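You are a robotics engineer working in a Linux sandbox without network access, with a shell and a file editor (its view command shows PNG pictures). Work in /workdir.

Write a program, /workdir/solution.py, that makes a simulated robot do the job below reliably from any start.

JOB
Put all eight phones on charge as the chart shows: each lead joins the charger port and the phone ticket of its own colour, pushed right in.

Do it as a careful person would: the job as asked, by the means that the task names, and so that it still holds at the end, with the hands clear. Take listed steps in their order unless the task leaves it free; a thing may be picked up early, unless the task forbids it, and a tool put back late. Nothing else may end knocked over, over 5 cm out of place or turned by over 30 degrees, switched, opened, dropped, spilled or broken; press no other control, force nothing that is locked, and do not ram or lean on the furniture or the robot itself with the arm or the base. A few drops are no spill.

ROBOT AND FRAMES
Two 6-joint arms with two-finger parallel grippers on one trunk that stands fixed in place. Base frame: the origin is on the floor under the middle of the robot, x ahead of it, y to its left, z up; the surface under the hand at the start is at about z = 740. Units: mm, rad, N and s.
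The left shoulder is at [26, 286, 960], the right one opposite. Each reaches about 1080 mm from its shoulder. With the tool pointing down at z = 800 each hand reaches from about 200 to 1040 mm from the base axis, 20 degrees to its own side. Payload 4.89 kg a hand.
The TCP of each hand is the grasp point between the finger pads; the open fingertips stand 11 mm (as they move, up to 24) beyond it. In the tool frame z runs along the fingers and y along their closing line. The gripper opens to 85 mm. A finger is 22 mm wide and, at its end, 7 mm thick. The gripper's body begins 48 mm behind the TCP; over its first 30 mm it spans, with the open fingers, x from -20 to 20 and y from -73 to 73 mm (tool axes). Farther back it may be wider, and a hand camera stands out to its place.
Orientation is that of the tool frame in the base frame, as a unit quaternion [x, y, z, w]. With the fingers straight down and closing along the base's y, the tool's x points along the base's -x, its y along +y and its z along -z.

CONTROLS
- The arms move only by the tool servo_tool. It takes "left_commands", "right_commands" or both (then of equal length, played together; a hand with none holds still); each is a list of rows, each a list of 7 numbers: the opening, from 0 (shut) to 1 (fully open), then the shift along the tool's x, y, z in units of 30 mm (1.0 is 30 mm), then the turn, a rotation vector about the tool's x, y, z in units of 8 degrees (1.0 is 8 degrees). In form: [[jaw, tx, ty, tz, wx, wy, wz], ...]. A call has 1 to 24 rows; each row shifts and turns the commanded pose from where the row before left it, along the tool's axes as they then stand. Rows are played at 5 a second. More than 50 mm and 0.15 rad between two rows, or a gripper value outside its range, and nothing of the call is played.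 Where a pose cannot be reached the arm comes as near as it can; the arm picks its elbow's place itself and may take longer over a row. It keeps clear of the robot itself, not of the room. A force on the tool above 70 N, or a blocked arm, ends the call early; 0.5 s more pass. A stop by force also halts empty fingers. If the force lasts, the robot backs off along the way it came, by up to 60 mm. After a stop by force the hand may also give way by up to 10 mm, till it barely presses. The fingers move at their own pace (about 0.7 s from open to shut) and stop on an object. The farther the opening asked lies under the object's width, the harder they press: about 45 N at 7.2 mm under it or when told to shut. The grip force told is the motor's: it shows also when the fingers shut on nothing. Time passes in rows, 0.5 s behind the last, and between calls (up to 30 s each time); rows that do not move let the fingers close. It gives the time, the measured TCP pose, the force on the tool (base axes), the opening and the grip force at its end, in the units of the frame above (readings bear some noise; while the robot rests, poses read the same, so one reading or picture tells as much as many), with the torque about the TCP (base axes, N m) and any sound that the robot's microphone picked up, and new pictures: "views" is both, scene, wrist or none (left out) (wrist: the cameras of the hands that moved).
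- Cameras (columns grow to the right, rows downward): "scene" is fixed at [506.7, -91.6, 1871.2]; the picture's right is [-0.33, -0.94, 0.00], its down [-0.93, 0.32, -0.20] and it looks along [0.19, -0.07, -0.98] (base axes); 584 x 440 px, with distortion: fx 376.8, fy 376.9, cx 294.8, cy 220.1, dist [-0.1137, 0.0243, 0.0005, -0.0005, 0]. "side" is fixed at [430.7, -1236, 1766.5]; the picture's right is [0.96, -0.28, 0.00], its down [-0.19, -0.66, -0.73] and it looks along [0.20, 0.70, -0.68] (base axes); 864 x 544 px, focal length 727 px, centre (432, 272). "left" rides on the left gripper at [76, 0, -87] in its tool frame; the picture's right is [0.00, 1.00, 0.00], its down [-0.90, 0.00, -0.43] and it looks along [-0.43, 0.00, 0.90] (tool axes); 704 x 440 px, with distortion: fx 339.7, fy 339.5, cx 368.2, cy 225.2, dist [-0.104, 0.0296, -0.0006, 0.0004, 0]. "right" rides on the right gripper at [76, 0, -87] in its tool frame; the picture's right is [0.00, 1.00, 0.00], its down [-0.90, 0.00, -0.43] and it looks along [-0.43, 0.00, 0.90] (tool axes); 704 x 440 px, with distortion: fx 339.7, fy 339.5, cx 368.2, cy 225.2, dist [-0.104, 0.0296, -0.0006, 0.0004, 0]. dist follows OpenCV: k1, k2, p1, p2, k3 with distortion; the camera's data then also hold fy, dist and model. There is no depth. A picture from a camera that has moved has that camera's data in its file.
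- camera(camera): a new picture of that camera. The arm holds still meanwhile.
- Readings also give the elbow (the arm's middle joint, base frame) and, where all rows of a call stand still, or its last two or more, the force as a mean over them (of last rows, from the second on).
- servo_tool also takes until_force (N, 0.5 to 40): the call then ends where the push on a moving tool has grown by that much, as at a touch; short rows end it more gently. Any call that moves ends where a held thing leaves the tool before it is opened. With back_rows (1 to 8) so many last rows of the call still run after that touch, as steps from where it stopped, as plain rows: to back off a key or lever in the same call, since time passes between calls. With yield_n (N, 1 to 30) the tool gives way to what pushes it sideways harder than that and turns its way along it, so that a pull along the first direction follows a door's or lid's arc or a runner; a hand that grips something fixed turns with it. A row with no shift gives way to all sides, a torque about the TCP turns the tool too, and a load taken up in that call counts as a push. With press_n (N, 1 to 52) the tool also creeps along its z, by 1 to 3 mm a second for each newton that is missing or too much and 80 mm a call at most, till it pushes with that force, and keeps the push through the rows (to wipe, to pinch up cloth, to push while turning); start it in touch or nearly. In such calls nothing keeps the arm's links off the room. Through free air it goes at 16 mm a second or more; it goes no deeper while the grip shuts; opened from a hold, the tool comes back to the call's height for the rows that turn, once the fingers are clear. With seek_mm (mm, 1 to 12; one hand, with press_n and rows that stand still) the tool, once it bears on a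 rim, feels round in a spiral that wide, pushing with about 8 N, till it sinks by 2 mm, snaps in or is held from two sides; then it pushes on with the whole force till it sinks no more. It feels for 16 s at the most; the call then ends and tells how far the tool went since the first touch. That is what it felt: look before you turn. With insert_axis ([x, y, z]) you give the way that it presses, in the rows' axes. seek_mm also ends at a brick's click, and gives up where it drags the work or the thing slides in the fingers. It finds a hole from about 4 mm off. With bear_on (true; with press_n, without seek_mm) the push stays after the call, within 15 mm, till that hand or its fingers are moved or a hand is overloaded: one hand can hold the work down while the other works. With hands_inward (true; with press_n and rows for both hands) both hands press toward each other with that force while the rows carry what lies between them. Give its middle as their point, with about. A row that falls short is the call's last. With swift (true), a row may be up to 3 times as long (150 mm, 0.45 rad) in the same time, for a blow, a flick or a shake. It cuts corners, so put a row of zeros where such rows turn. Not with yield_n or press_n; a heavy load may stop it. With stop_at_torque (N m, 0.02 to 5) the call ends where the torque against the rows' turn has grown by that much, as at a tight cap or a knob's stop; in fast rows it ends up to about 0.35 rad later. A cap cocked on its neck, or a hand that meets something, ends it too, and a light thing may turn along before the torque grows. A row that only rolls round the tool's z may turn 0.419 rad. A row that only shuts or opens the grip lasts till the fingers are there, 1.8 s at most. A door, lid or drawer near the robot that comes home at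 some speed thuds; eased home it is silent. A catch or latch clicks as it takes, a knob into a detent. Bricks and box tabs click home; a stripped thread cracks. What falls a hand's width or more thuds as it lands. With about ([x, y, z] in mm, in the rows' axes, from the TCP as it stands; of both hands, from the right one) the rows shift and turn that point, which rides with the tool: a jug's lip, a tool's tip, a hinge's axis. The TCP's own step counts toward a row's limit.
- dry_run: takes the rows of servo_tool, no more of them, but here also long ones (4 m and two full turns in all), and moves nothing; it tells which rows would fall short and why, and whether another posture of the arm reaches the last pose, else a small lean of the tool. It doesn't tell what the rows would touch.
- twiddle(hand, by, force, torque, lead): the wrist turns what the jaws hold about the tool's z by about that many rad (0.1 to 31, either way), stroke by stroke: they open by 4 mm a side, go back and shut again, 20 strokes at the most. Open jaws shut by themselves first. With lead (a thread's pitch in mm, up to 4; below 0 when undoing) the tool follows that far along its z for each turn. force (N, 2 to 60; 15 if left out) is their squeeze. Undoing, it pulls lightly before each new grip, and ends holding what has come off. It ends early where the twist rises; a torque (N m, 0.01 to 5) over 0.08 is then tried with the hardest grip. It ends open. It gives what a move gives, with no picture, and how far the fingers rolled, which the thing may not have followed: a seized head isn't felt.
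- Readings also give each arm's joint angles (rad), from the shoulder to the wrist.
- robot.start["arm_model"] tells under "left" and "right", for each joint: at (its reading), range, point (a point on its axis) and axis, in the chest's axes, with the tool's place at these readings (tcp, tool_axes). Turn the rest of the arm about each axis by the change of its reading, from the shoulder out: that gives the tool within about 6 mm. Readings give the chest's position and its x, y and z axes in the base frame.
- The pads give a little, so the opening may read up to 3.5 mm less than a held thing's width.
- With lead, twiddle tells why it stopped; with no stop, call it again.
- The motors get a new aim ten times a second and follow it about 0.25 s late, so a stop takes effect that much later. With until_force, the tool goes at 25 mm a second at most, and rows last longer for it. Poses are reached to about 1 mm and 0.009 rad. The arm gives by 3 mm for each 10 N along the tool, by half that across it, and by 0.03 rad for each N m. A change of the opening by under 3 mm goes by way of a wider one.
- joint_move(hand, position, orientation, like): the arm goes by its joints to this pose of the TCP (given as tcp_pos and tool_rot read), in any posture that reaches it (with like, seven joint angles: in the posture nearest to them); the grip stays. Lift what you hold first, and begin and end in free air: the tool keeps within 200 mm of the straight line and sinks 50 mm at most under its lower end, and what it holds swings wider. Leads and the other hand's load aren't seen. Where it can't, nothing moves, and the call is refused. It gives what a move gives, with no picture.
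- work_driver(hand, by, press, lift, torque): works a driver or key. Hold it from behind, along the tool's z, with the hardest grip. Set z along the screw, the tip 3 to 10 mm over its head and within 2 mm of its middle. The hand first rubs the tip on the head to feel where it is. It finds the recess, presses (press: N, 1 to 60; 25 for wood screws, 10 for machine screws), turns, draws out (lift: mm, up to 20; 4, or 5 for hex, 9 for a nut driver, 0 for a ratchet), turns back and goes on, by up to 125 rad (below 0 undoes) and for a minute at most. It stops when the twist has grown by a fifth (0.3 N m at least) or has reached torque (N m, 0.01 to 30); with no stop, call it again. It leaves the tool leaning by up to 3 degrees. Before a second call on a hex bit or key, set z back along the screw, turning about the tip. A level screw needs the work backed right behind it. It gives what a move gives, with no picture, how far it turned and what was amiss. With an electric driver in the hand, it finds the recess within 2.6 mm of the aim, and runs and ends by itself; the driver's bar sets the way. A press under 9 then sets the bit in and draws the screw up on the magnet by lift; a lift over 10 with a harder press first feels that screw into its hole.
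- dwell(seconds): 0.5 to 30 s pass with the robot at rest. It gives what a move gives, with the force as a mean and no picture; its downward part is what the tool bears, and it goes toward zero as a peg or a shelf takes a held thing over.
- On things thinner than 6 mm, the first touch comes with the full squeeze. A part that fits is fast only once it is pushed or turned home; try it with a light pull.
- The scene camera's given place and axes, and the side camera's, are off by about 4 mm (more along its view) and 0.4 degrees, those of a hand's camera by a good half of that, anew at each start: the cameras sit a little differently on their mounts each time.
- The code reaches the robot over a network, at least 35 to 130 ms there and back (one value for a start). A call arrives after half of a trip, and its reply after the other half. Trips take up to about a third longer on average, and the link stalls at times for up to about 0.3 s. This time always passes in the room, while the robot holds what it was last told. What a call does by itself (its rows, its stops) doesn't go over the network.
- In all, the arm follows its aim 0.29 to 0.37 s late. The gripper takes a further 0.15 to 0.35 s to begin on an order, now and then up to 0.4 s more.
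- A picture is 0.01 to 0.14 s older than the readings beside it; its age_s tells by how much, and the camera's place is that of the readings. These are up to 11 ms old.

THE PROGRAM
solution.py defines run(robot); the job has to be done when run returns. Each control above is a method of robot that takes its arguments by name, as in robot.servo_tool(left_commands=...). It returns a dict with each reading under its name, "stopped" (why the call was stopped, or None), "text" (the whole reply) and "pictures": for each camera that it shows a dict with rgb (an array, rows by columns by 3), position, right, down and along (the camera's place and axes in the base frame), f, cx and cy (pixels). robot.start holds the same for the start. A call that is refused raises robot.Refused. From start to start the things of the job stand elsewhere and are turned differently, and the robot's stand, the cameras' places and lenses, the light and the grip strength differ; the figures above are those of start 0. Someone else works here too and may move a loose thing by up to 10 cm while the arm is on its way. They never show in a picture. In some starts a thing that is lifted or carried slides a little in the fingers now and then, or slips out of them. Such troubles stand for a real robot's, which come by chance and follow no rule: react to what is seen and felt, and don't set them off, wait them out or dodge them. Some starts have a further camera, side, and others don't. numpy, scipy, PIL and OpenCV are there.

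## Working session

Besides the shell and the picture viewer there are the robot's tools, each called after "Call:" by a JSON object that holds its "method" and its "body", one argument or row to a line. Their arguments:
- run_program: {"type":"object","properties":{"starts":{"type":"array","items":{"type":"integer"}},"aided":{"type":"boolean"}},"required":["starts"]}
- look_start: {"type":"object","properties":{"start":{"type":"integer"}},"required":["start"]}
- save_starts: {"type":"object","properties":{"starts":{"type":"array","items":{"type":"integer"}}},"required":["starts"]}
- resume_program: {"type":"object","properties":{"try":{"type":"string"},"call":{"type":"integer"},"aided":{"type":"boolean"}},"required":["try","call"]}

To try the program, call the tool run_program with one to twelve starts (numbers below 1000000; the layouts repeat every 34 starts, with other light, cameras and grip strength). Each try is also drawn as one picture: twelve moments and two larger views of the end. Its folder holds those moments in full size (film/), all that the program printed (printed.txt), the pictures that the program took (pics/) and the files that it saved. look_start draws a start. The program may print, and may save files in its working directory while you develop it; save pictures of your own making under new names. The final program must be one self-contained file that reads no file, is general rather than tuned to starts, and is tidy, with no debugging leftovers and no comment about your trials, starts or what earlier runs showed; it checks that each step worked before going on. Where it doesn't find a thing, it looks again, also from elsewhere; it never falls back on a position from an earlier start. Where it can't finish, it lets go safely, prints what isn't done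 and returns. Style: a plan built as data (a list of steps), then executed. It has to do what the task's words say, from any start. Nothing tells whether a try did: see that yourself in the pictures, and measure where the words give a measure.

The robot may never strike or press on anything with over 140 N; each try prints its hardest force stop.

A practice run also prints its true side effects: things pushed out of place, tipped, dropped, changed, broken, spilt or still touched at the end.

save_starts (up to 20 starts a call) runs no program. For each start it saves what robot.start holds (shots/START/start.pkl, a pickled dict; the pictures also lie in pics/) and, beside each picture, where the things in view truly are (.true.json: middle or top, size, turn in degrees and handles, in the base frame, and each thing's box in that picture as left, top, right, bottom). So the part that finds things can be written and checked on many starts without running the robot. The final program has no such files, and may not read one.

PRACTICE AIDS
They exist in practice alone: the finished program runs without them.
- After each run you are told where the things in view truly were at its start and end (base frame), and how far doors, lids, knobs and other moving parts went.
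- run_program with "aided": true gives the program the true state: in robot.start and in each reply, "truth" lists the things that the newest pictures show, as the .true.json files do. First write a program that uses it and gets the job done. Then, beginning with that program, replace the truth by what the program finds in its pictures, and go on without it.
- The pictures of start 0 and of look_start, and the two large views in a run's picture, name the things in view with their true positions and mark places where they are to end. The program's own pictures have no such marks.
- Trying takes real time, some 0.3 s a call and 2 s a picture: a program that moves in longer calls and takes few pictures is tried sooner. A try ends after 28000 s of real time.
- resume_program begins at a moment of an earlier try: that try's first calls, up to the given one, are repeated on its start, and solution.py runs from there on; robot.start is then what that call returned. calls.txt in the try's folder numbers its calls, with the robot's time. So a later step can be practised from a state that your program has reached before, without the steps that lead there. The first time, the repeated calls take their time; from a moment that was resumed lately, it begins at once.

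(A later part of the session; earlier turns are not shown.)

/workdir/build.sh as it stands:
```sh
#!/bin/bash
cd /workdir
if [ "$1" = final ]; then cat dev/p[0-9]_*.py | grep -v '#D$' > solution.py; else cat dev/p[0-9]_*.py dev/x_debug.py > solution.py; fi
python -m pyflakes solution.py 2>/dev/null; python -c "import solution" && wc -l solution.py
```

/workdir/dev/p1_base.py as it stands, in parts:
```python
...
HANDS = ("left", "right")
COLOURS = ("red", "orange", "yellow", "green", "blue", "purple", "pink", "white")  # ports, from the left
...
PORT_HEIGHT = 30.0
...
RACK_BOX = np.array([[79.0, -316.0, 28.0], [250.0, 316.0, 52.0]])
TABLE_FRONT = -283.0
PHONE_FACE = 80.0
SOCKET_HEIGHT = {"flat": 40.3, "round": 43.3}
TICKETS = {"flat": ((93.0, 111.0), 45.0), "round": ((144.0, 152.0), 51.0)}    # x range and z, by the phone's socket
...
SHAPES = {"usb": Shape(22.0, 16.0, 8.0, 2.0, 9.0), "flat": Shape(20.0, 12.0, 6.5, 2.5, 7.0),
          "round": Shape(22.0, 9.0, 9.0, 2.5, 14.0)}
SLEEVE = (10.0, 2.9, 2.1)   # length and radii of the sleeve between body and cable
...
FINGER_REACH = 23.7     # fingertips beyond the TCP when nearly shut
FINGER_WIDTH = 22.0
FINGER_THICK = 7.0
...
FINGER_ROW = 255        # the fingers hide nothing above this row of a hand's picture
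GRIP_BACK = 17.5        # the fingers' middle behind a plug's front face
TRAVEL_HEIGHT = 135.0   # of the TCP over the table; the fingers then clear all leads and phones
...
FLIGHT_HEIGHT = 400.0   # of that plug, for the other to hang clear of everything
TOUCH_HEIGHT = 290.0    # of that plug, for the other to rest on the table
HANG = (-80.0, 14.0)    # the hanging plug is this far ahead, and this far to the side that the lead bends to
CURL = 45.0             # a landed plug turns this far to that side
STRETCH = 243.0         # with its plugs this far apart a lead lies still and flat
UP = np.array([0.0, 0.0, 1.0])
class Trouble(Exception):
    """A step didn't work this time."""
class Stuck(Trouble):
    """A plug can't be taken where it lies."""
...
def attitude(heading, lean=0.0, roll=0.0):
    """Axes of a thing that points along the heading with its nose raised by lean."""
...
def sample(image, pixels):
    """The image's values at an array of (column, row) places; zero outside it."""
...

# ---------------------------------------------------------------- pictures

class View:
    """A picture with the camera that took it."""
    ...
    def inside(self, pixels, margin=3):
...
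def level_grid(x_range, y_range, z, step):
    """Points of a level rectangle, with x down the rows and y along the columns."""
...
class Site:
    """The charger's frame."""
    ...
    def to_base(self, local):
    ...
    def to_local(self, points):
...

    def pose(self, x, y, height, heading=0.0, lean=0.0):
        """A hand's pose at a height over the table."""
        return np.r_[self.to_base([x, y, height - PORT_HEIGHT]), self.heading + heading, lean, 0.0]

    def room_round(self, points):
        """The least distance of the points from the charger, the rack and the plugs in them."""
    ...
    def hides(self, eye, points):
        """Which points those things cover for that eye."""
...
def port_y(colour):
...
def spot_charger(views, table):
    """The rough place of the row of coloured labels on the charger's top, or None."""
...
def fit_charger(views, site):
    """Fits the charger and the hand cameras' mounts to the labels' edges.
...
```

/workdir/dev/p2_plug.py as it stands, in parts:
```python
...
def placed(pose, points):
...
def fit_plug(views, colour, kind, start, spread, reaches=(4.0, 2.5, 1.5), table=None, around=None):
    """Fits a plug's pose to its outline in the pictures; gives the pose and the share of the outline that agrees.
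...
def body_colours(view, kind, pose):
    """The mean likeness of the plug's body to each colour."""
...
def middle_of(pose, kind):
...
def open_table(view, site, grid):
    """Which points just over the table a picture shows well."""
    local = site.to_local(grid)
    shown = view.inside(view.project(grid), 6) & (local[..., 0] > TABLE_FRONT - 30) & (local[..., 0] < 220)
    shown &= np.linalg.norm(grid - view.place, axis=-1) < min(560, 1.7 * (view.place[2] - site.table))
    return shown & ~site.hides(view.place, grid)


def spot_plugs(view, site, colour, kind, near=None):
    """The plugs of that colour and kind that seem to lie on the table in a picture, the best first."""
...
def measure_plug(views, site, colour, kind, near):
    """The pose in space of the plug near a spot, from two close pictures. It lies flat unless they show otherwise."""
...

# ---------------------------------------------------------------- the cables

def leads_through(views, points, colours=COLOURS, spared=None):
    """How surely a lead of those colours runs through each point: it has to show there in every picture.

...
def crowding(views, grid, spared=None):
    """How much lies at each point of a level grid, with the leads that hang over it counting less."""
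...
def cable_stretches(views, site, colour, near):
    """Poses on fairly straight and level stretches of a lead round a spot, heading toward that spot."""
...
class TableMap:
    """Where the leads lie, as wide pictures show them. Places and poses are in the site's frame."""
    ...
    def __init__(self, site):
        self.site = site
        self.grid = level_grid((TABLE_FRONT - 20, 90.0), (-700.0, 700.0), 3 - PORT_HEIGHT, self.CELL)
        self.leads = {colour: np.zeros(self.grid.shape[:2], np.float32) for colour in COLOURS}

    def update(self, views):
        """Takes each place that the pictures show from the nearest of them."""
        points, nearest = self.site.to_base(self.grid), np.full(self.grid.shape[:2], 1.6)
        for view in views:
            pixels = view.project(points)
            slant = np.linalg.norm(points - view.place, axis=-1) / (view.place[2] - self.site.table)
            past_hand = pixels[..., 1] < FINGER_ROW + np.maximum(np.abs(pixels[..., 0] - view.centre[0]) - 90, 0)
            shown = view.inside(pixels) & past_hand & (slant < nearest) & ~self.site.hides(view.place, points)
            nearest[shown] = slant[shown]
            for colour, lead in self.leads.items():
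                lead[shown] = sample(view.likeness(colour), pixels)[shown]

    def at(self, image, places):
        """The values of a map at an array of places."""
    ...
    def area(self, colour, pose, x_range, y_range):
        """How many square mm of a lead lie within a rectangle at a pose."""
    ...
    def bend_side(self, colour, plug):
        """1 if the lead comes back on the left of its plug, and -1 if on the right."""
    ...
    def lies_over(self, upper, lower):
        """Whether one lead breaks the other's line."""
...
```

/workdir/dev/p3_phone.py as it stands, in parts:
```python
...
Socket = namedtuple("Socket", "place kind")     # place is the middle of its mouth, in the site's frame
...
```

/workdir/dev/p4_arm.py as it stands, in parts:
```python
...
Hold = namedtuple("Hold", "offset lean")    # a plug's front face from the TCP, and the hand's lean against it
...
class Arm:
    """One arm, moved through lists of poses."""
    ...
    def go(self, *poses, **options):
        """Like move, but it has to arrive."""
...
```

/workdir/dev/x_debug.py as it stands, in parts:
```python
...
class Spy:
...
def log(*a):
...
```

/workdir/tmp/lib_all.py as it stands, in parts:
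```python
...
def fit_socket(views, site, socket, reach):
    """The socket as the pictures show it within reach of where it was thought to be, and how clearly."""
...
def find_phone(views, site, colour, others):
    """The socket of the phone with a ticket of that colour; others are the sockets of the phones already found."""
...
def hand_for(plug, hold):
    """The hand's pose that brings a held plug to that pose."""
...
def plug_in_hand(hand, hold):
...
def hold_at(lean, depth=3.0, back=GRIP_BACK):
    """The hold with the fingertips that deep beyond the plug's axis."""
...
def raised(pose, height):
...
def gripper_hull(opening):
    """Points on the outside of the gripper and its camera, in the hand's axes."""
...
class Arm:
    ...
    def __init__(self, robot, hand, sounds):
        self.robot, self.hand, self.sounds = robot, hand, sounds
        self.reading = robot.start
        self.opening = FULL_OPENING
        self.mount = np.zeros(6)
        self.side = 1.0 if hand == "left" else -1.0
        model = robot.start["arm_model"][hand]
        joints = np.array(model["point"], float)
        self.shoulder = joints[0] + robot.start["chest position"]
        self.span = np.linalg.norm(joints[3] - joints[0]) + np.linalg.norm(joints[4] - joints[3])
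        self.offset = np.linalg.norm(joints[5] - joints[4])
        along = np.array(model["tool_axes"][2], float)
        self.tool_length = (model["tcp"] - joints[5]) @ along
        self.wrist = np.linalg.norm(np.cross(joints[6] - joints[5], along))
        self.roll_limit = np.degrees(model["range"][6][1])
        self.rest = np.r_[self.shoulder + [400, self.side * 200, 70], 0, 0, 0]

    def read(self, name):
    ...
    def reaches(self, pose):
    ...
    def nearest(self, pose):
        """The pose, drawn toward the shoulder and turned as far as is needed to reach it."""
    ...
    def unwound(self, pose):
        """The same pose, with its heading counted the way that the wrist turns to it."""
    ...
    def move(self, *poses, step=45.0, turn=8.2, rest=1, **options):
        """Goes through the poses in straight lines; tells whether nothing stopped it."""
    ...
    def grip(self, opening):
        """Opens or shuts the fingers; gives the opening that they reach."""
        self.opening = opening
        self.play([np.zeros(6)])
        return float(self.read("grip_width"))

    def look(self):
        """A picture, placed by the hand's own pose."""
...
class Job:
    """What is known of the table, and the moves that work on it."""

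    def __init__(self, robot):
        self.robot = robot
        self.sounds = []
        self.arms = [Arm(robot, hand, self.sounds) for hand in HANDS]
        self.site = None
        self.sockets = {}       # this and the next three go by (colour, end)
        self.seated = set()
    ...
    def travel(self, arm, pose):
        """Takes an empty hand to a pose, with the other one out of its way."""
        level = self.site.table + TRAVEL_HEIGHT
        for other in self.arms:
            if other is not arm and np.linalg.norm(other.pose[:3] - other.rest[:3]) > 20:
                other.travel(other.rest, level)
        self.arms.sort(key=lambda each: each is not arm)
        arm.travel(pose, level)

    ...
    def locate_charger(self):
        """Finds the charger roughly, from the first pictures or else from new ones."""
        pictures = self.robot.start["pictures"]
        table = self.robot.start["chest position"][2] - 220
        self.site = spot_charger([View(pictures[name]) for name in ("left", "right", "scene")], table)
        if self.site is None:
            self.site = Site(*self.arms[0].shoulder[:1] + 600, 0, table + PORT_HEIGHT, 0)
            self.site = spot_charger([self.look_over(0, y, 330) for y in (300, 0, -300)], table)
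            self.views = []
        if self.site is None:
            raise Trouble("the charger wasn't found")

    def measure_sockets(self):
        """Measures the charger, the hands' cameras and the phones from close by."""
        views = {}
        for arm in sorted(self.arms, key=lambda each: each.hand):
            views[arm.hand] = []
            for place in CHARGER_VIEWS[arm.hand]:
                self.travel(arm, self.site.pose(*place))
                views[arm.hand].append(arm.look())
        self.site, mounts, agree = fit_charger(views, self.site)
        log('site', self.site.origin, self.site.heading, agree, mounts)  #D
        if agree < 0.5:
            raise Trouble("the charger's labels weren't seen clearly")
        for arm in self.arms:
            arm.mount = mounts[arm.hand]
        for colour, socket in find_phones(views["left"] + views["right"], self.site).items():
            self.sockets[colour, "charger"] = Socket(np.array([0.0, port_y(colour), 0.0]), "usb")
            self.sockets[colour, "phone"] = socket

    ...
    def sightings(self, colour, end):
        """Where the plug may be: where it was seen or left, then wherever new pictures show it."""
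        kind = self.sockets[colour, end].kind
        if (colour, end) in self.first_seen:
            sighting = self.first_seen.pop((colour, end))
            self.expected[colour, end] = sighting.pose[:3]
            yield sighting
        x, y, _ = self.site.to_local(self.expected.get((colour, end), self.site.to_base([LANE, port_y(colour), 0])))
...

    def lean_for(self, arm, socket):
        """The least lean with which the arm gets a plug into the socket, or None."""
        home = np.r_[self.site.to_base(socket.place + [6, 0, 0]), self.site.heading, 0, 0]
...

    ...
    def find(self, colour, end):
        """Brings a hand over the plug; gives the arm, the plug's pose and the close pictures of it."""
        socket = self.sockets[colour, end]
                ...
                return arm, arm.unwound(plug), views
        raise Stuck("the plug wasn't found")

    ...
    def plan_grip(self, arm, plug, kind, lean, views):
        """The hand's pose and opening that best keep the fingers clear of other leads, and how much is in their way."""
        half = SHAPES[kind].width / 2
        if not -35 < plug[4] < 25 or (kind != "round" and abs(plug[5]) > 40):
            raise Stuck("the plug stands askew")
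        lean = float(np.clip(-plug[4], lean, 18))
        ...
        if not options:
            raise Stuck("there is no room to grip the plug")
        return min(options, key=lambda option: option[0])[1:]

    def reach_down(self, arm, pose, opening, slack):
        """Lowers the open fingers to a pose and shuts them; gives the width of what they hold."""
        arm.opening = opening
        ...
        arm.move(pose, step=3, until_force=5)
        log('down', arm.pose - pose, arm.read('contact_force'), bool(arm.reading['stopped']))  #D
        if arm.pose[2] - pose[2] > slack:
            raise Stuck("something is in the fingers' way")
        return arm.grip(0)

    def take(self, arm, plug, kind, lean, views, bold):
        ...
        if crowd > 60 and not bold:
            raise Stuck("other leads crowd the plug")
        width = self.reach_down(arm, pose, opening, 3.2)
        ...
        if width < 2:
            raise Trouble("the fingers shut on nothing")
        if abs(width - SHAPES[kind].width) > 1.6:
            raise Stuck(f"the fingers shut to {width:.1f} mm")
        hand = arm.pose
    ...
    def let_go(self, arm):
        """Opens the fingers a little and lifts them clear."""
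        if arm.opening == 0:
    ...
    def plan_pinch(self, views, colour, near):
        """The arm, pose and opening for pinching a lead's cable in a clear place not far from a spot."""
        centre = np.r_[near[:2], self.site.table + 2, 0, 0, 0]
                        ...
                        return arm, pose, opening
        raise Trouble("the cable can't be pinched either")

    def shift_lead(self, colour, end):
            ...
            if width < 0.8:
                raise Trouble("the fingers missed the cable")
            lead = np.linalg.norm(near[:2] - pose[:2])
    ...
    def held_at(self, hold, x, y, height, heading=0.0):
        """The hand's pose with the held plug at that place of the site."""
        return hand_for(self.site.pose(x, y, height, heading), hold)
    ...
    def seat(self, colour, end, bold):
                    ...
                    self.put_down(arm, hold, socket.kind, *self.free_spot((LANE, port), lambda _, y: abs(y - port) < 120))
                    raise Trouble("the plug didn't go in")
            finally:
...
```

View /workdir/tmp/a.png

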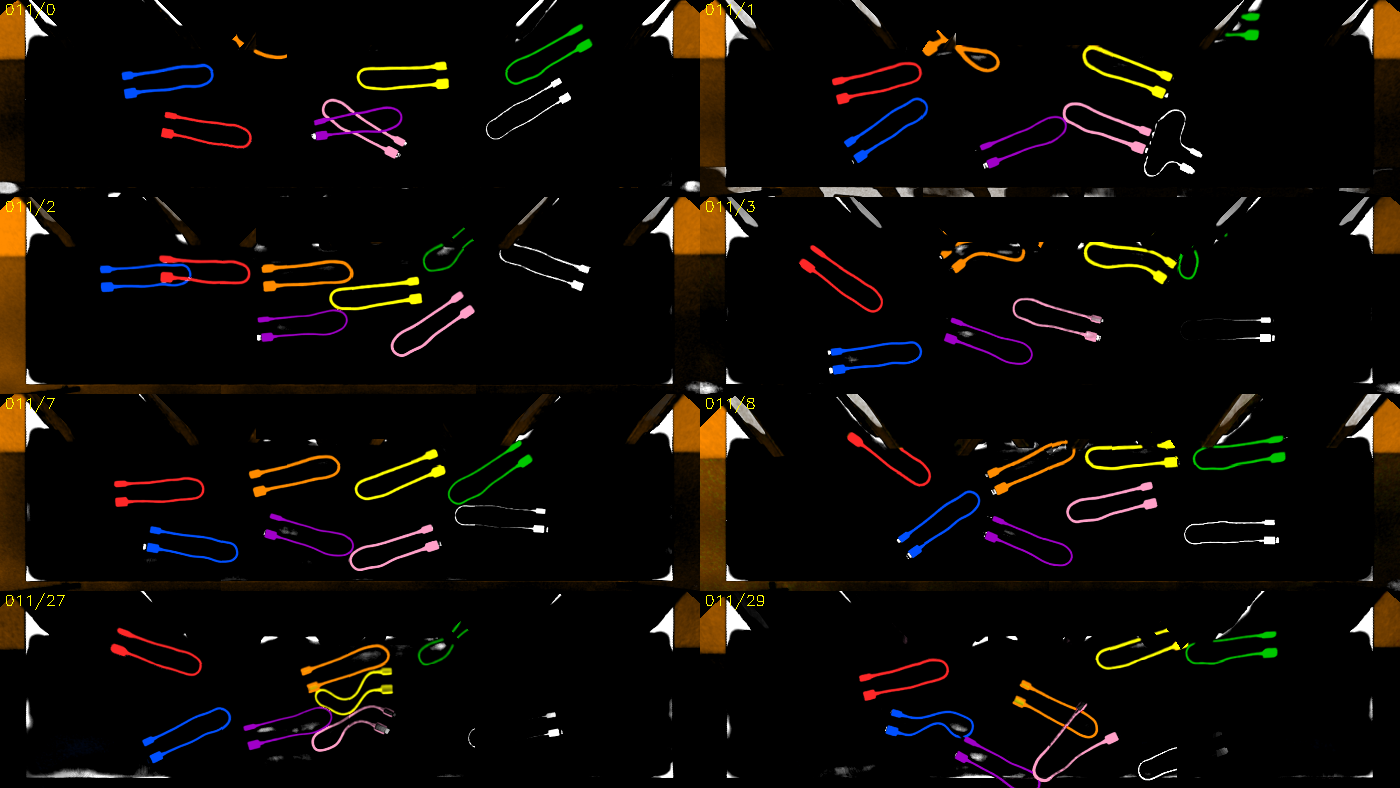

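```bash
cd /workdir && python - <<'E'
p='dev/p1_base.py'; s=open(p).read()
s=s.replace("TABLE_FRONT = -283.0\n","TABLE_FRONT = -283.0\nTABLE_SIDE = 620.0\n")
open(p,'w').write(s)
p='dev/p2_plug.py'; s=open(p).read()
s=s.replace("level_grid((TABLE_FRONT - 20, 90.0), (-700.0, 700.0), 3 - PORT_HEIGHT, self.CELL)","level_grid((TABLE_FRONT + 5, 90.0), (-TABLE_SIDE, TABLE_SIDE), 3 - PORT_HEIGHT, self.CELL)")
s=s.replace("""            past_hand = pixels[..., 1] < FINGER_ROW + np.maximum(np.abs(pixels[..., 0] - view.centre[0]) - 90, 0)
            shown = view.inside(pixels) & past_hand & (slant < nearest) & ~self.site.hides(view.place, points)
""","""            shown = view.inside(pixels) & (pixels[..., 1] < FINGER_ROW) & (slant < nearest) & ~self.site.hides(view.place, points)
""")
s=s.replace("(local[..., 0] > TABLE_FRONT - 30)","(local[..., 0] > TABLE_FRONT - 45)")
open(p,'w').write(s)
E
cat > dev/p5_job.py <<'E'


# ---------------------------------------------------------------- the job

# Hand poses (x, y, height, heading, lean) for pictures, in the site's frame.
CHARGER_VIEWS = {"left": ((-70, 230, 150, -50, 10), (30, 230, 135, -10, 30), (-60, 130, 135, 20, 25)),
                 "right": ((-60, 60, 135, -40, 10), (30, 110, 135, 0, 30), (30, -30, 135, 0, 30),
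                           (30, -200, 135, 0, 30), (-60, -120, 135, 45, 10))}
TABLE_VIEWS = ((-40, -350, 280), (-170, -380, 310), (-170, -130, 310), (-170, 130, 310), (-170, 380, 310), (-40, 350, 280))
FAR_VIEWS = ((-190, 600, 280), (-190, -600, 280), (20, 120, 280), (20, -120, 280))
PLUG_VIEWS = tuple((45, y, 175) for y in (235, 140, 45, -50, -145, -240))
SEARCH = ((0, 0), (0, 1.8), (0, -1.8), (1.8, 0), (-1.8, 0), (0, 3.6), (0, -3.6))   # sideways and up, at a socket
ENDS = ("charger", "phone")
OTHER_END = dict(zip(ENDS, ENDS[::-1]))

Load = namedtuple("Load", "arm hold colour end")    # a lead in a hand


class Job:
    """What is known of the table, and the moves that work on it."""

    def __init__(self, robot):
        self.robot = robot
        self.sounds = []
        self.arms = [Arm(robot, hand, self.sounds) for hand in HANDS]
        self.site = self.map = None
        self.sockets = {}       # this and the next seven go by plug, which is (colour, end)
        self.expected = {}      # where it was last seen or left
        self.sighted = {}       # as the last survey showed it, and not yet looked for
        self.seated = set()
        self.doubtful = set()   # seated, but perhaps not right in
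        self.pressed = set()    # seated, and pushed once more
        self.stuck = set()      # can't be taken where it lies
        self.missed = set()     # didn't find its socket
        self.sides = {}         # this and the next two go by colour; the side that the lead bends to
        self.landings = {colour: [] for colour in COLOURS}
        self.setbacks = Counter()

    def loc(self, pose):  #D
        return None if pose is None else np.r_[self.site.to_local(pose[:3]) + [0, 0, 30], pose[3:]]  #D

    def unfinished(self):
        return [colour for colour in COLOURS if any((colour, end) not in self.seated for end in ENDS)]

    def loose(self):
        return [colour for colour in COLOURS if all((colour, end) not in self.seated for end in ENDS)]

    def heard(self, word, since=0):
        return any(word in sound for sound in self.sounds[since:])

    def note_seated(self, colour, end):
        socket = self.sockets[colour, end]
        shape = SHAPES[socket.kind]
        half = np.array([0, shape.width / 2, shape.thick / 2])
        self.site.boxes[colour, end] = socket.place + np.array([[-shape.length - SLEEVE[0], 0, 0] - half, half])
        self.expected[colour, end] = self.site.to_base(socket.place)
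        self.seated.add((colour, end))

    def note_unseated(self, colour, end):
        del self.site.boxes[colour, end]
        for plugs in (self.seated, self.doubtful, self.pressed):
            plugs.discard((colour, end))

    # ------------------------------------------------------------ getting about

    def travel(self, arm, pose):
        """Takes an empty hand to a pose, with the other one out of its way."""
        level = self.site.table + TRAVEL_HEIGHT
        for other in self.arms:
            if other is not arm and np.linalg.norm(other.pose[:3] - other.rest[:3]) > 20:
                other.travel(other.rest, level)
        self.arms.sort(key=lambda each: each is not arm)
        arm.travel(pose, level)

    def look_from(self, *place):
        """A picture by the arm at work, or by the other if that gets much nearer to the place."""
        pose = self.site.pose(*place)

        def shortfall(arm):
            return np.linalg.norm(arm.nearest(pose)[:2] - pose[:2]) + (0 if arm is self.arms[0] else 35)

        arm = min(self.arms, key=shortfall)
        self.travel(arm, pose)
        return arm.look()

    def home_of(self, socket):
        """The pose of a plug that is right in."""
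        return np.r_[self.site.to_base(socket.place), self.site.heading, 0, 0]

    def held_at(self, hold, x, y, height, heading=0.0):
        """The hand's pose with the held plug at that place of the site."""
        return hand_for(self.site.pose(x, y, height, heading), hold)

    def where(self, load):
        """The held plug's x, y, height and heading in the site."""
        plug = plug_in_hand(load.arm.pose, load.hold)
        return np.r_[self.site.to_local(plug[:3]) + PORT_HEIGHT * UP, plug[3] - self.site.heading]

    def carry(self, load, *places, step=35.0, **options):
        load.arm.go(*[self.held_at(load.hold, *place) for place in places], step=step, **options)

    def lean_for(self, arm, socket):
        """The least lean with which the arm gets a plug into the socket, or None."""
        home = self.home_of(socket._replace(place=socket.place + [6, 0, 0]))
        return next((lean for lean in (0, 6, 12, 18) if arm.reaches(raised(hand_for(home, hold_at(lean)), 15))), None)

    def awkwardness(self, arm, plug, socket):
        """How badly an arm is placed to take a plug to a socket; under 20 is no trouble."""
        lean = self.lean_for(arm, socket)
        pose = raised(arm.unwound(hand_for(plug, hold_at(lean or 0))), 40)
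        short = np.abs(arm.nearest(pose) - pose)
        return 100 * short[:2].sum() + 2 * short[3] + (60 if lean is None else lean)

    def arm_to_take(self, plug, socket):
        return min(self.arms, key=lambda arm: self.awkwardness(arm, plug, socket))

    # ------------------------------------------------------------ looking

    def locate_charger(self):
        """Finds the charger roughly, from the first pictures or else from new ones."""
        pictures = self.robot.start["pictures"]
        table = self.robot.start["chest position"][2] - 220
        site = spot_charger([View(pictures[name]) for name in ("left", "right", "scene")], table) if self.site is None else None
        self.site = Site(self.arms[0].shoulder[0] + 600, 0, table + PORT_HEIGHT, 0)
        site = site or spot_charger([self.look_from(40, y, 330) for y in (300, 0, -300)], table)
        if site is None:
            raise Trouble("the charger wasn't found")
        self.site = site

    def measure_sockets(self):
        """Measures the charger, the hands' cameras and the phones from close by."""
        views = {}
        for arm in sorted(self.arms, key=lambda each: each.hand):
            views[arm.hand] = []
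            for place in CHARGER_VIEWS[arm.hand]:
                self.travel(arm, self.site.pose(*place))
                views[arm.hand].append(arm.look())
        site, mounts, agree = fit_charger(views, self.site)
        log('site', site.origin, site.heading, agree, mounts)  #D
        if agree < 0.5:
            raise Trouble("the charger's labels weren't seen clearly")
        phones = {}
        for colour in COLOURS:
            phones[colour] = find_phone(views["left"] + views["right"], site, colour, phones.values())
        for arm in self.arms:
            arm.mount = mounts[arm.hand]
        for colour in COLOURS:
            self.sockets[colour, "charger"] = Socket(np.array([0.0, port_y(colour), 0.0]), "usb")
            self.sockets[colour, "phone"] = phones[colour]
        self.site, self.map = site, TableMap(site)

    def measure_phone(self, colour):
        """Measures one phone's socket anew."""
        self.missed.discard((colour, "phone"))
        socket = self.sockets[colour, "phone"]
        views = [self.look_from(30, socket.place[1] + aside, 135, 0, 30) for aside in (45, -45)]
        socket, contrast = fit_socket(views, self.site, socket, (4, 8, 1))
        log('refit', self.sockets[colour, "phone"].place, socket.place, contrast)  #D
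        if contrast > 0.8:
            self.sockets[colour, "phone"] = socket

    def survey_leads(self):
        """Maps the leads, and notes where the USB plugs of the loose ones seem to lie."""
        views = [self.look_from(*place) for place in TABLE_VIEWS]
        self.map.update(views)
        for colour in self.loose():
            found = [sighting for view in views for sighting in spot_plugs(view, self.site, colour, "usb")]
            if found:
                sighting = self.sighted[colour, "charger"] = max(found, key=lambda each: each.score)
                self.sides.setdefault(colour, self.map.bend_side(colour, self.site.local_pose(sighting.pose)))
        log('survey', {c: np.r_[self.loc(s.pose)[[0, 1, 3]], s.score, self.sides[c]] for (c, _), s in self.sighted.items()})  #D

    def inspect_plugs(self):
        """Looks whether the seated plugs are all there and right in."""
        if self.heard("pop"):
            self.pressed.clear()
        self.sounds.clear()
        views = [self.look_from(*place) for place in PLUG_VIEWS]
        for colour, end in self.seated - self.pressed:
            socket = self.sockets[colour, end]
            if not looks_seated(views, colour, socket.kind, self.home_of(socket)):
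                self.doubtful.add((colour, end))

    def sightings(self, colour, end):
        """Where the plug may be: where it was seen or left, then wherever new pictures show it."""
        kind = self.sockets[colour, end].kind
        if (colour, end) in self.sighted:
            sighting = self.sighted.pop((colour, end))
            self.expected[colour, end] = sighting.pose[:3]
            yield sighting
        x, y, _ = self.site.to_local(self.expected.get((colour, end), self.site.to_base([-165, port_y(colour), 0])))
        places = sorted(TABLE_VIEWS + FAR_VIEWS, key=lambda place: np.hypot(place[0] - x, place[1] - y))
        for index, place in enumerate([(min(x, 0) + 15, y, 230)] + places[:None if colour in self.loose() else 2]):
            found = spot_plugs(self.look_from(*place), self.site, colour, kind)
            yield from [sighting for sighting in found[:2] if sighting.score > (0.55 if index else 0.45)]

    def find(self, colour, end):
        """Brings a hand over the plug; gives the arm, the plug's pose and the close pictures of it."""
        socket = self.sockets[colour, end]
        tried = []
        for rough in self.sightings(colour, end):
            near = middle_of(rough.pose, socket.kind)
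            if any(np.linalg.norm(near - other) < 12 for other in tried):
                continue
            tried.append(near)
            arm = self.arm_to_take(rough.pose, socket)
            arm.opening = SHAPES[socket.kind].width + 10
            above = arm.unwound(np.r_[near[:2], self.site.table + TRAVEL_HEIGHT, rough.pose[3], 0, 0])
            views = []
            for ahead, aside in ((0, 40), (12, -30)):
                self.travel(arm, np.r_[placed(above, [ahead, aside, 0]), above[3:]])
                views.append(arm.look())
            plug, agree = measure_plug(views, self.site, colour, socket.kind, near)
            log('sight', arm.hand, self.loc(rough.pose), rough.score, '->', self.loc(plug), agree)  #D
            if agree > 0.3:
                self.expected[colour, end] = plug[:3]
            if agree > 0.5:
                return arm, arm.unwound(plug), views
        raise Stuck("the plug wasn't found")

    # ------------------------------------------------------------ choosing

    def landing(self, colour, clutter):
        """The best place (x, y) for the phone plug to land while the USB plug goes to its port, and its cost."""
        side, socket = self.sides.get(colour, 1.0), self.sockets[colour, "phone"]
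        port = np.array([0.0, port_y(colour)])
        options = []
        for angle, reach in product(range(-50, 51, 5), STRETCH + np.array([-15, 0, 15])):
            way = attitude(180 - angle)[:2, 0]
            spot = port + reach * way
            cost = self.map.at(clutter, np.array([spot, spot - 45 * way])) @ [150, 50]
            cost += 0.4 * abs(angle - 25 * side) + 0.3 * abs(reach - STRETCH)
            cost += sum(80 * np.exp(-np.sum((spot - earlier) ** 2) / 50 ** 2) for earlier in self.landings[colour])
            if spot[0] > TABLE_FRONT + 38:
                options.append((cost, spot, 180 - angle - CURL * side))
        best = (np.inf, None)
        for cost, spot, heading in sorted(options, key=lambda option: option[0]):
            if cost < best[0]:
                plug = self.site.pose(*spot, 4, heading + 15 * side)
                cost += min(self.awkwardness(arm, plug, socket) for arm in self.arms)
                best = min(best, (cost, spot), key=lambda option: option[0])
        return best[1], best[0]

    def hindrance(self, colour, others):
        """How much speaks against doing a lead while those others are still to do."""
        cost = 45.0 * self.setbacks[colour]
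        if colour not in self.loose():
            return 4 * cost - 700
        port, phone = port_y(colour), self.sockets[colour, "phone"].place[1]
        low, high = sorted((port, phone))
        for other in others:
            cost += 100 * self.map.lies_over(other, colour)
            cost += 40 * (low - 15 < port_y(other) < high + 15) + 30 * (abs(port_y(other) - phone) < 15)
            cost += min(70, 0.2 * self.map.area(other, np.zeros(6), (-125, 0), (low - 70, high + 70)))
            if (colour, "charger") in self.sighted:
                plug = self.site.local_pose(self.sighted[colour, "charger"].pose)
                cost += min(100, 0.7 * self.map.area(other, plug, (-32, -4), (-22, 22)))
        return cost + 0.5 * self.landing(colour, self.map.clutter(others))[1]

    def order(self):
        """The unfinished leads, in the order in which they get least in each other's way."""
        left, order = [colour for colour in self.unfinished() if self.setbacks[colour] < 8], []
        while left:
            costs = {colour: self.hindrance(colour, [other for other in left if other != colour]) for colour in left}
            order.append(min(costs, key=costs.get))
            left.remove(order[-1])
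            if len(order) == 1: log('costs', {c: [v] for c, v in costs.items()})  #D
        return order

    def clear_strip(self, load):
        """Places (x, y) for the hanging and the held end of a lead that is to lie in the open, and its heading there."""
        clutter = self.map.clutter([other for other in self.unfinished() if other != load.colour])
        socket, heading_now = self.sockets[load.colour, "charger"], self.where(load)[3]
        options = []
        for x, y, heading in product((-215, -185, -155), range(-450, 451, 30), (-110, -90, -70, 70, 90, 110)):
            line = np.array([x, y]) - np.outer(np.linspace(15, STRETCH, 6), attitude(heading)[:2, 0])
            cost = self.map.at(clutter, line) @ [150, 40, 25, 25, 40, 100] + 0.05 * abs(y) + 0.1 * abs(heading - heading_now)
            if -220 < line[-1, 0] < -120 and abs(line[-1, 1]) < 480:
                options.append((cost, line[-1], np.array([x, y], float), heading))
        for _, far, near, heading in sorted(options, key=lambda option: option[0]):
            held = [self.held_at(load.hold, *place, height, heading) for place, height in ((far, TOUCH_HEIGHT), (near, 40))]
            plug = self.site.pose(*near, 4, heading)
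            if all(map(load.arm.reaches, held)) and min(self.awkwardness(arm, plug, socket) for arm in self.arms) < 20:
                return far, near, heading
        raise Trouble("there is no place to lay the lead")

    def way_down(self, view, colour):
        """How far beside a port the fingers best come down, to miss the cables that run over it."""
        grid = level_grid((-42, -4), (-28, 28.5), 20.0, 1.0)
        cables = leads_through([view], self.site.to_base(grid + [0, port_y(colour), 0]),
                               [other for other in COLOURS if other != colour])
        return min((0, 9, -9, 17, -17), key=lambda aside: cables[np.abs(grid[..., 1] - aside) < 17].sum() + abs(aside))

    # ------------------------------------------------------------ taking and leaving

    def plan_grip(self, arm, plug, kind, least_lean, views):
        """The hand's pose and opening that best keep the fingers clear of other leads, and how much is in their way."""
        half = SHAPES[kind].width / 2
        if not -35 < plug[4] < 25 or (kind != "round" and abs(plug[5]) > 40):
            raise Stuck("the plug stands askew")
        over_table = placed(plug, [-GRIP_BACK, 0, 0])[2] - self.site.table
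        grid = level_grid((-34, 0), (-26, 26.5), over_table - 2, 1.0)
        x, y = grid[..., 0], grid[..., 1]
        things = crowding(views, placed(np.r_[plug[:2], self.site.table, plug[3], 0, 0], grid), (kind, plug))
        lean = float(np.clip(-plug[4], least_lean, 18))
        depth = min(6.0, over_table - 0.8 - FINGER_WIDTH / 2 * abs(np.sin(np.radians(plug[4] + lean))))
        options = []
        for back, left, right in product((GRIP_BACK, GRIP_BACK + 2), (5.0, 3.5, 2.5), (5.0, 3.5, 2.5)):
            wished = hand_for(plug, hold_at(lean, depth, back))
            pose = np.r_[placed(wished, [0, (left - right) / 2, 0]), arm.nearest(wished)[3:]]
            skew = FINGER_WIDTH / 2 * abs(np.sin(np.radians(pose[3] - wished[3])))
            opening = 2 * (half + skew) + left + right
            if arm.reaches(pose) and self.site.room_round(placed(pose, gripper_hull(opening))) > 2:
                outer = half + skew + FINGER_THICK + 1
                swept = (np.abs(x + back) <= FINGER_WIDTH / 2 + 1) & (np.abs(y) > half)
                crowd = things[swept & (y <= outer + left) & (y >= -outer - right)].sum()
                options.append((crowd + back - 2 * (left + right), pose, opening, crowd))
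        if not options:
            raise Stuck("there is no room to grip the plug")
        return min(options, key=lambda option: option[0])[1:]

    def plan_pinch(self, views, colour, near):
        """The arm, pose and opening for pinching a lead's cable in a clear place not far from a spot."""
        centre = np.r_[near[:2], self.site.table + 2, 0, 0, 0]
        things = crowding(views, placed(centre, level_grid((-200, 200), (-200, 200), 0.0, 1.5)))
        options = []
        for stretch, skew in product(cable_stretches(views, self.site, colour, near), (0, 20, -20, 40, -40)):
            distance = np.linalg.norm(stretch[:2] - near[:2])
            opening = 14 + FINGER_WIDTH * np.tan(np.radians(abs(skew)))
            pose = stretch + [0, 0, 0, skew, 0, 0]
            pose[2] = max(stretch[2] - 8, self.site.table + 0.6) + FINGER_REACH
            swept = level_grid((-12, 12.1), (-opening / 2 - 8, opening / 2 + 8.1), 0.0, 1.5)
            beside = np.abs(swept @ attitude(-skew)[:, 1]) > 4.5
            crowd = 2.25 * sample(things, (placed(pose, swept) - centre[:3] + 200)[..., 1::-1] / 1.5)[beside].sum()
            cost = 2 * crowd + abs(distance - 50) + abs(skew) + 0.5 * (stretch[2] - self.site.table)
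            options.append((cost, pose, opening, crowd))
        for cost, pose, opening, crowd in sorted(options, key=lambda option: option[0]):
            if self.site.room_round(placed(pose, gripper_hull(opening))) > 3:
                for arm in self.arms:
                    pose = arm.unwound(pose)
                    if np.allclose(arm.nearest(raised(pose, 30)), raised(pose, 30)):
                        log('pinch', arm.hand, self.loc(pose), opening, 'cost', cost, crowd, len(options))  #D
                        return arm, pose, opening
        raise Trouble("the cable can't be pinched")

    def reach_down(self, arm, pose, opening, slack=3.2):
        """Lowers the open fingers to a pose and shuts them; gives the width of what they hold."""
        arm.opening = opening
        self.travel(arm, raised(pose, max(40, self.site.table + 120 - pose[2])))
        arm.go(raised(pose, 14), rest=0)
        arm.move(pose, step=3, until_force=5)
        log('down', arm.pose - pose, arm.read('contact_force'), bool(arm.reading['stopped']))  #D
        if arm.pose[2] - pose[2] > slack:
            raise Stuck("something is in the fingers' way")
        width = arm.grip(0)
        log('width', width, arm.read('contact_force'))  #D
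        return width

    def take(self, colour, end):
        """Finds a plug and grips it."""
        socket, bold = self.sockets[colour, end], self.setbacks[colour] >= 3
        arm, plug, views = self.find(colour, end)
        lean = self.lean_for(arm, socket)
        if lean is None and colour not in self.loose():
            raise Stuck("the arm that gets at the plug doesn't reach the socket")
        pose, opening, crowd = self.plan_grip(arm, plug, socket.kind, lean or 0, views)
        log('grip', self.loc(pose), opening, crowd)  #D
        if crowd > 120 and not bold:
            raise Stuck("other leads crowd the plug")
        width = self.reach_down(arm, pose, opening)
        if width < 2:
            raise Trouble("the fingers shut on nothing")
        if not -1.5 < width - SHAPES[socket.kind].width < (3.9 if bold and socket.kind == "round" else 0.9):
            raise Stuck(f"the fingers shut to {width:.1f} mm")
        hand = arm.pose
        return Load(arm, Hold((plug[:3] - hand[:3]) @ attitude(*hand[3:]) * [1, 0, 1], hand[4] - plug[4]), colour, end)

    def take_seated(self, colour, end):
        """Grips a plug in its socket."""
        socket = self.sockets[colour, end]
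        arm = self.arm_to_take(self.home_of(socket), socket)
        hold = hold_at(self.lean_for(arm, socket), back=GRIP_BACK + 2)
        if self.reach_down(arm, hand_for(self.home_of(socket), hold), SHAPES[socket.kind].width + 8) < 6:
            self.note_unseated(colour, end)
            raise Trouble("the plug has left its socket")
        return Load(arm, hold, colour, end)

    def check_hold(self, load):
        """Makes sure by feel and by sight that the plug sits in the fingers as it did."""
        arm, kind = load.arm, self.sockets[load.colour, load.end].kind
        if arm.read("grip_width") < SHAPES[kind].width - 2:
            raise Trouble("the plug slipped in the fingers")
        thought = plug_in_hand(arm.pose, load.hold)
        seen, agree = fit_plug([arm.look()], load.colour, kind, thought, (3, 1, 2, 1, 6, 1), (6.0, 4.0, 2.5, 1.5))
        log('hold', load.hold.offset, load.hold.lean, 'seen', (seen[:3] - thought[:3]) @ attitude(*thought[3:]), seen[3:] - thought[3:], agree)  #D
        if agree > 0.6 and (np.linalg.norm(seen[:3] - thought[:3]) > 6 or abs(seen[4] - thought[4]) > 9):
            raise Trouble("the plug slid in the fingers")

    def set_down(self, load, x, y, height, heading):
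        """Lowers the held end till it rests."""
        self.carry(load, (x, y, height + 30, heading), (x, y, height + 12, heading))
        load.arm.move(self.held_at(load.hold, x, y, height + 0.5, heading), step=4, until_force=5)
        self.expected[load.colour, load.end] = plug_in_hand(load.arm.pose, load.hold)[:3]

    def let_go(self):
        """Opens the fingers a little and lifts them clear."""
        for arm in self.arms:
            if arm.opening == 0:
                arm.grip(float(arm.read("grip_width")) + 8)
            if self.site and arm.pose[2] < self.site.table + TRAVEL_HEIGHT - 20:
                arm.move(raised(arm.pose, self.site.table + TRAVEL_HEIGHT - arm.pose[2]), step=30)

    # ------------------------------------------------------------ carrying
    # A loose lead is lifted till it hangs free and is laid down stretched, so it neither twists nor sweeps others along.

    def lift(self, load):
        x, y, _, heading = self.where(load)
        self.carry(load, (x, y, FLIGHT_HEIGHT, heading), step=45, rest=0)
        self.map.leads[load.colour][:] = 0

    def land(self, load, spot, goal, heading=0.0):
        """Sets the hanging plug down at a spot, and brings the held one part of the way to a goal."""
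        over = spot - attitude(heading)[:2, :2] @ np.multiply(HANG, [1, self.sides.get(load.colour, 1.0)])
        self.carry(load, (*over, FLIGHT_HEIGHT, heading), step=45, rest=5)
        self.carry(load, (*over, TOUCH_HEIGHT, heading), (*(0.3 * over + 0.7 * goal), 205, heading))
        self.expected[load.colour, OTHER_END[load.end]] = self.site.to_base([*spot, 4 - PORT_HEIGHT])

    def lay_out(self, load):
        """Lays the held lead stretched out in the open."""
        self.lift(load)
        far, near, heading = self.clear_strip(load)
        log('strip', far, near, heading)  #D
        self.land(load, far, near, heading)
        self.set_down(load, *near, 4, heading)

    def fly_to_port(self, load):
        """Brings a loose lead's USB plug before its port, leaving the other plug lying in the open behind it."""
        port = port_y(load.colour)
        self.lift(load)
        self.carry(load, (-125, port, FLIGHT_HEIGHT), step=45)
        view = load.arm.look()
        self.map.update([view])
        spot, cost = self.landing(load.colour, self.map.clutter([other for other in self.unfinished() if other != load.colour]))
        self.landings[load.colour].append(spot)
        beside = port + self.way_down(view, load.colour)
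        log('landing', spot, cost, 'side', self.sides.get(load.colour), 'aside', beside - port)  #D
        self.land(load, spot, np.array([-26, port]))
        self.check_hold(load)
        self.carry(load, (-24, beside, 75), (-16, beside, PORT_HEIGHT), rest=0)

    def arch(self, load, pick):
        """The way for a plug whose lead is held at its other end, from where it lay to over its socket."""
        x, y, _ = self.sockets[load.colour, load.end].place
        anchor = self.sockets[load.colour, OTHER_END[load.end]].place[1]
        return [(*pick[:2], 110, pick[3]), (-110, anchor + 70 * np.sign(pick[3]), 180, 0.3 * pick[3]), (x - 40, y, 130, 0)]

    def swing_to_socket(self, load, pick):
        socket = self.sockets[load.colour, load.end]
        x, y, z = socket.place + [-SHAPES[socket.kind].tip, 0, PORT_HEIGHT]
        self.carry(load, *self.arch(load, pick))
        self.check_hold(load)
        self.carry(load, (x - 10, y, z + 15), rest=0)

    def put_back(self, load, pick):
        x, y, height, heading = self.where(load)
        way = self.arch(load, pick)[::-1] if abs(heading) < 10 else [(*pick[:2], 110, pick[3])]
        self.carry(load, (x, y, max(height, 110), heading), *way)
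        self.set_down(load, *pick)

    # ------------------------------------------------------------ pushing

    def gap(self, load):
        """How far the held plug still has to go."""
        return self.sockets[load.colour, load.end].place[0] - self.where(load)[0]

    def slide(self, load, distance, **options):
        """Moves the held plug along the way in."""
        return load.arm.move(load.arm.pose + distance * np.r_[self.site.axes[:, 0], 0, 0, 0], **options)

    def push(self, load, force):
        """Pushes with up to that force; tells whether the plug snapped home."""
        since = len(self.sounds)
        self.slide(load, max(self.gap(load), 0) + 4, step=1.5, until_force=force)
        log('push', self.gap(load), load.arm.read('contact_force'), self.sounds[since:], bool(load.arm.reading['stopped']))  #D
        return self.heard("snap", since)

    def push_in(self, load):
        """Pushes the plug till it snaps home, trying round the hole where it meets the rim.

        A plug that is part of the way into a phone is left there: drawing it back would draw the phone along.
        """
        plug = load.colour, load.end
        x, y, z = self.sockets[plug].place + [0, 0, PORT_HEIGHT]
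        tip = SHAPES[self.sockets[plug].kind].tip
        for aside, up in SEARCH:
            self.carry(load, (x - tip - 4, y + aside, z + up), step=12)
            log('ready', (aside, up), self.where(load) - (x - tip - 4, y + aside, z + up, 0))  #D
            if (aside, up) == (0, 0): load.arm.look()  #D
            if self.push(load, 16) or (self.gap(load) < tip - 2.5 and self.push(load, 26)):
                return self.note_seated(*plug)
            if load.end == "phone" and self.gap(load) < tip - 3.5:
                self.note_seated(*plug)
                self.doubtful.add(plug)
                raise Trouble("the plug didn't click")
            if not self.slide(load, self.gap(load) - tip - 4, step=4):
                break
        self.missed.add(plug)
        raise Trouble("the plug didn't go in")

    def deliver(self, load):
        """Takes the held plug into its socket, or else lays it down again."""
        loose, pick = load.colour in self.loose(), self.where(load)
        try:
            if self.lean_for(load.arm, self.sockets[load.colour, load.end]) is None:
                raise Trouble("the plug has to go to the other arm")
            if loose:
                self.fly_to_port(load)
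            else:
                self.swing_to_socket(load, pick)
            self.push_in(load)
        except Trouble as trouble:
            log('FAILED', trouble)  #D
            if load.arm.read("grip_width") > 1 and (load.colour, load.end) not in self.seated:
                if loose:
                    self.lay_out(load)
                else:
                    self.put_back(load, pick)
            raise trouble

    # ------------------------------------------------------------ the steps that move a lead

    def plug_in(self, colour, end):
        try:
            load = self.take(colour, end)
        except Stuck:
            self.stuck.add((colour, end))
            raise
        self.stuck.discard((colour, end))
        self.deliver(load)

    def press_home(self, colour, end):
        """Takes a new grip on a plug that may not be right in, and pushes."""
        self.doubtful.discard((colour, end))
        self.pressed.add((colour, end))
        self.push(self.take_seated(colour, end), 28)

    def land_again(self, colour):
        """Draws the USB plug out and brings it in anew, so that the phone plug comes to lie elsewhere."""
        self.stuck.discard((colour, "phone"))
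        load = self.take_seated(colour, "charger")
        if load.arm.read("grip_width") > SHAPES["usb"].width + 1:
            raise Trouble("a cable is caught between the fingers")
        if not self.slide(load, -SHAPES["usb"].tip - 8, step=3, until_force=35):
            raise Trouble("the plug didn't come out")
        self.note_unseated(colour, "charger")
        x, y, _ = self.site.to_local(self.expected[colour, "phone"])
        self.carry(load, (-30, port_y(colour), 110), (min(x - HANG[0], -60), y, 250), rest=0)
        self.deliver(load)

    def free_lead(self, colour):
        """Takes a loose lead by its cable and lays it in the open."""
        self.stuck.discard((colour, "charger"))
        self.sighted.pop((colour, "charger"), None)
        near = self.expected.get((colour, "charger"), self.site.to_base([-165, port_y(colour), 0]))
        x, y, _ = self.site.to_local(near)
        views = [self.look_from(min(x - 50, -90) + ahead, y + aside, 250) for ahead, aside in ((-50, 0), (30, 65), (30, -65))]
        arm, pose, opening = self.plan_pinch(views, colour, near)
        if not 0.8 < self.reach_down(arm, pose, opening, 4.0) < 14:
            raise Trouble("the fingers missed the cable")
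        self.lay_out(Load(arm, hold_at(0, depth=2, back=0), colour, "charger"))

    def park(self):
        for arm in self.arms:
            arm.travel(arm.rest, self.site.table + TRAVEL_HEIGHT)


# ---------------------------------------------------------------- the plan

Step = namedtuple("Step", "action arguments", defaults=[()])
MOST_ROUNDS = 25


def plan_looking(job):
    """The steps that bring the knowledge of the table up to date."""
    if not job.sockets:
        return [Step(Job.locate_charger), Step(Job.measure_sockets), Step(Job.survey_leads)]
    plan = [Step(Job.measure_phone, (colour,)) for colour, end in sorted(job.missed) if end == "phone"]
    if job.heard("pop") or not job.unfinished():
        plan.append(Step(Job.inspect_plugs))
    return plan + [Step(Job.survey_leads)] * bool(job.loose())


def plan_work(job):
    """The steps that remain. A lead whose plug is stuck is freed if no other lead can better go before it."""
    plan = [Step(Job.press_home, plug) for plug in sorted(job.doubtful)]
    for index, colour in enumerate(job.order()):
        if index == 0 and colour in job.loose() and (colour, "charger") in job.stuck:
            plan.append(Step(Job.free_lead, (colour,)))
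        elif (colour, "charger") in job.seated and (colour, "phone") in job.stuck:
            plan.append(Step(Job.land_again, (colour,)))
        plan += [Step(Job.plug_in, (colour, end)) for end in ENDS if (colour, end) not in job.seated]
    return plan


def execute(job, plan):
    """Runs the steps up to the first that fails, freeing the hands after each; tells whether all worked."""
    for action, arguments in plan:
        log('==', action.__name__, *arguments)  #D
        try:
            try:
                action(job, *arguments)
            finally:
                job.let_go()
        except (Trouble, job.robot.Refused) as trouble:
            log('TROUBLE', trouble)  #D
            print(f"{' '.join((action.__name__, *arguments))}: {trouble}")
            job.setbacks.update(arguments[:1])
            return False
    return True


def run(robot):
    robot = Spy(robot)  #D
    job = Job(robot)
    for _ in range(MOST_ROUNDS):
        if execute(job, plan_looking(job)):
            plan = plan_work(job)
            if not plan:
                break
            execute(job, plan)
    if job.seated: job.look_from(-60, 0, 330)  #D
    execute(job, [Step(Job.park)])
    undone = [f"{colour} at the {end}" for colour, end in product(COLOURS, ENDS) if (colour, end) not in job.seated - job.doubtful]
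    print("Not plugged in: " + ", ".join(undone) if undone else "All eight phones are on charge.")
E
python - <<'E'
p='/workdir/dev/p1_base.py'; s=open(p).read()
s=s.replace('''    def pose(self, x, y, height,''','''    def local_pose(self, pose):
        return np.r_[self.to_local(pose[:3]), pose[3] - self.heading, 0.0, 0.0]

    def pose(self, x, y, height,''')
open(p,'w').write(s)
p='/workdir/dev/p2_plug.py'; s=open(p).read()
s=s.replace('''

# ---------------------------------------------------------------- the cables
''','''

def looks_seated(views, colour, kind, home):
    """Whether the pictures show a plug of that colour at that pose, and not drawn back from it."""
    middle = middle_of(home, kind)
    views = sorted(views, key=lambda view: np.linalg.norm(view.place - middle))[:2]
    pose, agree = fit_plug(views, colour, kind, home, (4, 0.5, 0.5, 1, 1, 1))
    back = (home[:3] - pose[:3]) @ attitude(home[3])[:, 0]
    share = max(body_colours(view, kind, pose)[colour] for view in views)
    log('inspect', colour, kind, back, agree, share)  #D
    return share > 0.2 and agree > 0.2 and (back < 2.0 or agree < 0.4)


# ---------------------------------------------------------------- the cables
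''')
open(p,'w').write(s)
E
./build.sh
```

```text
1538 solution.py
```

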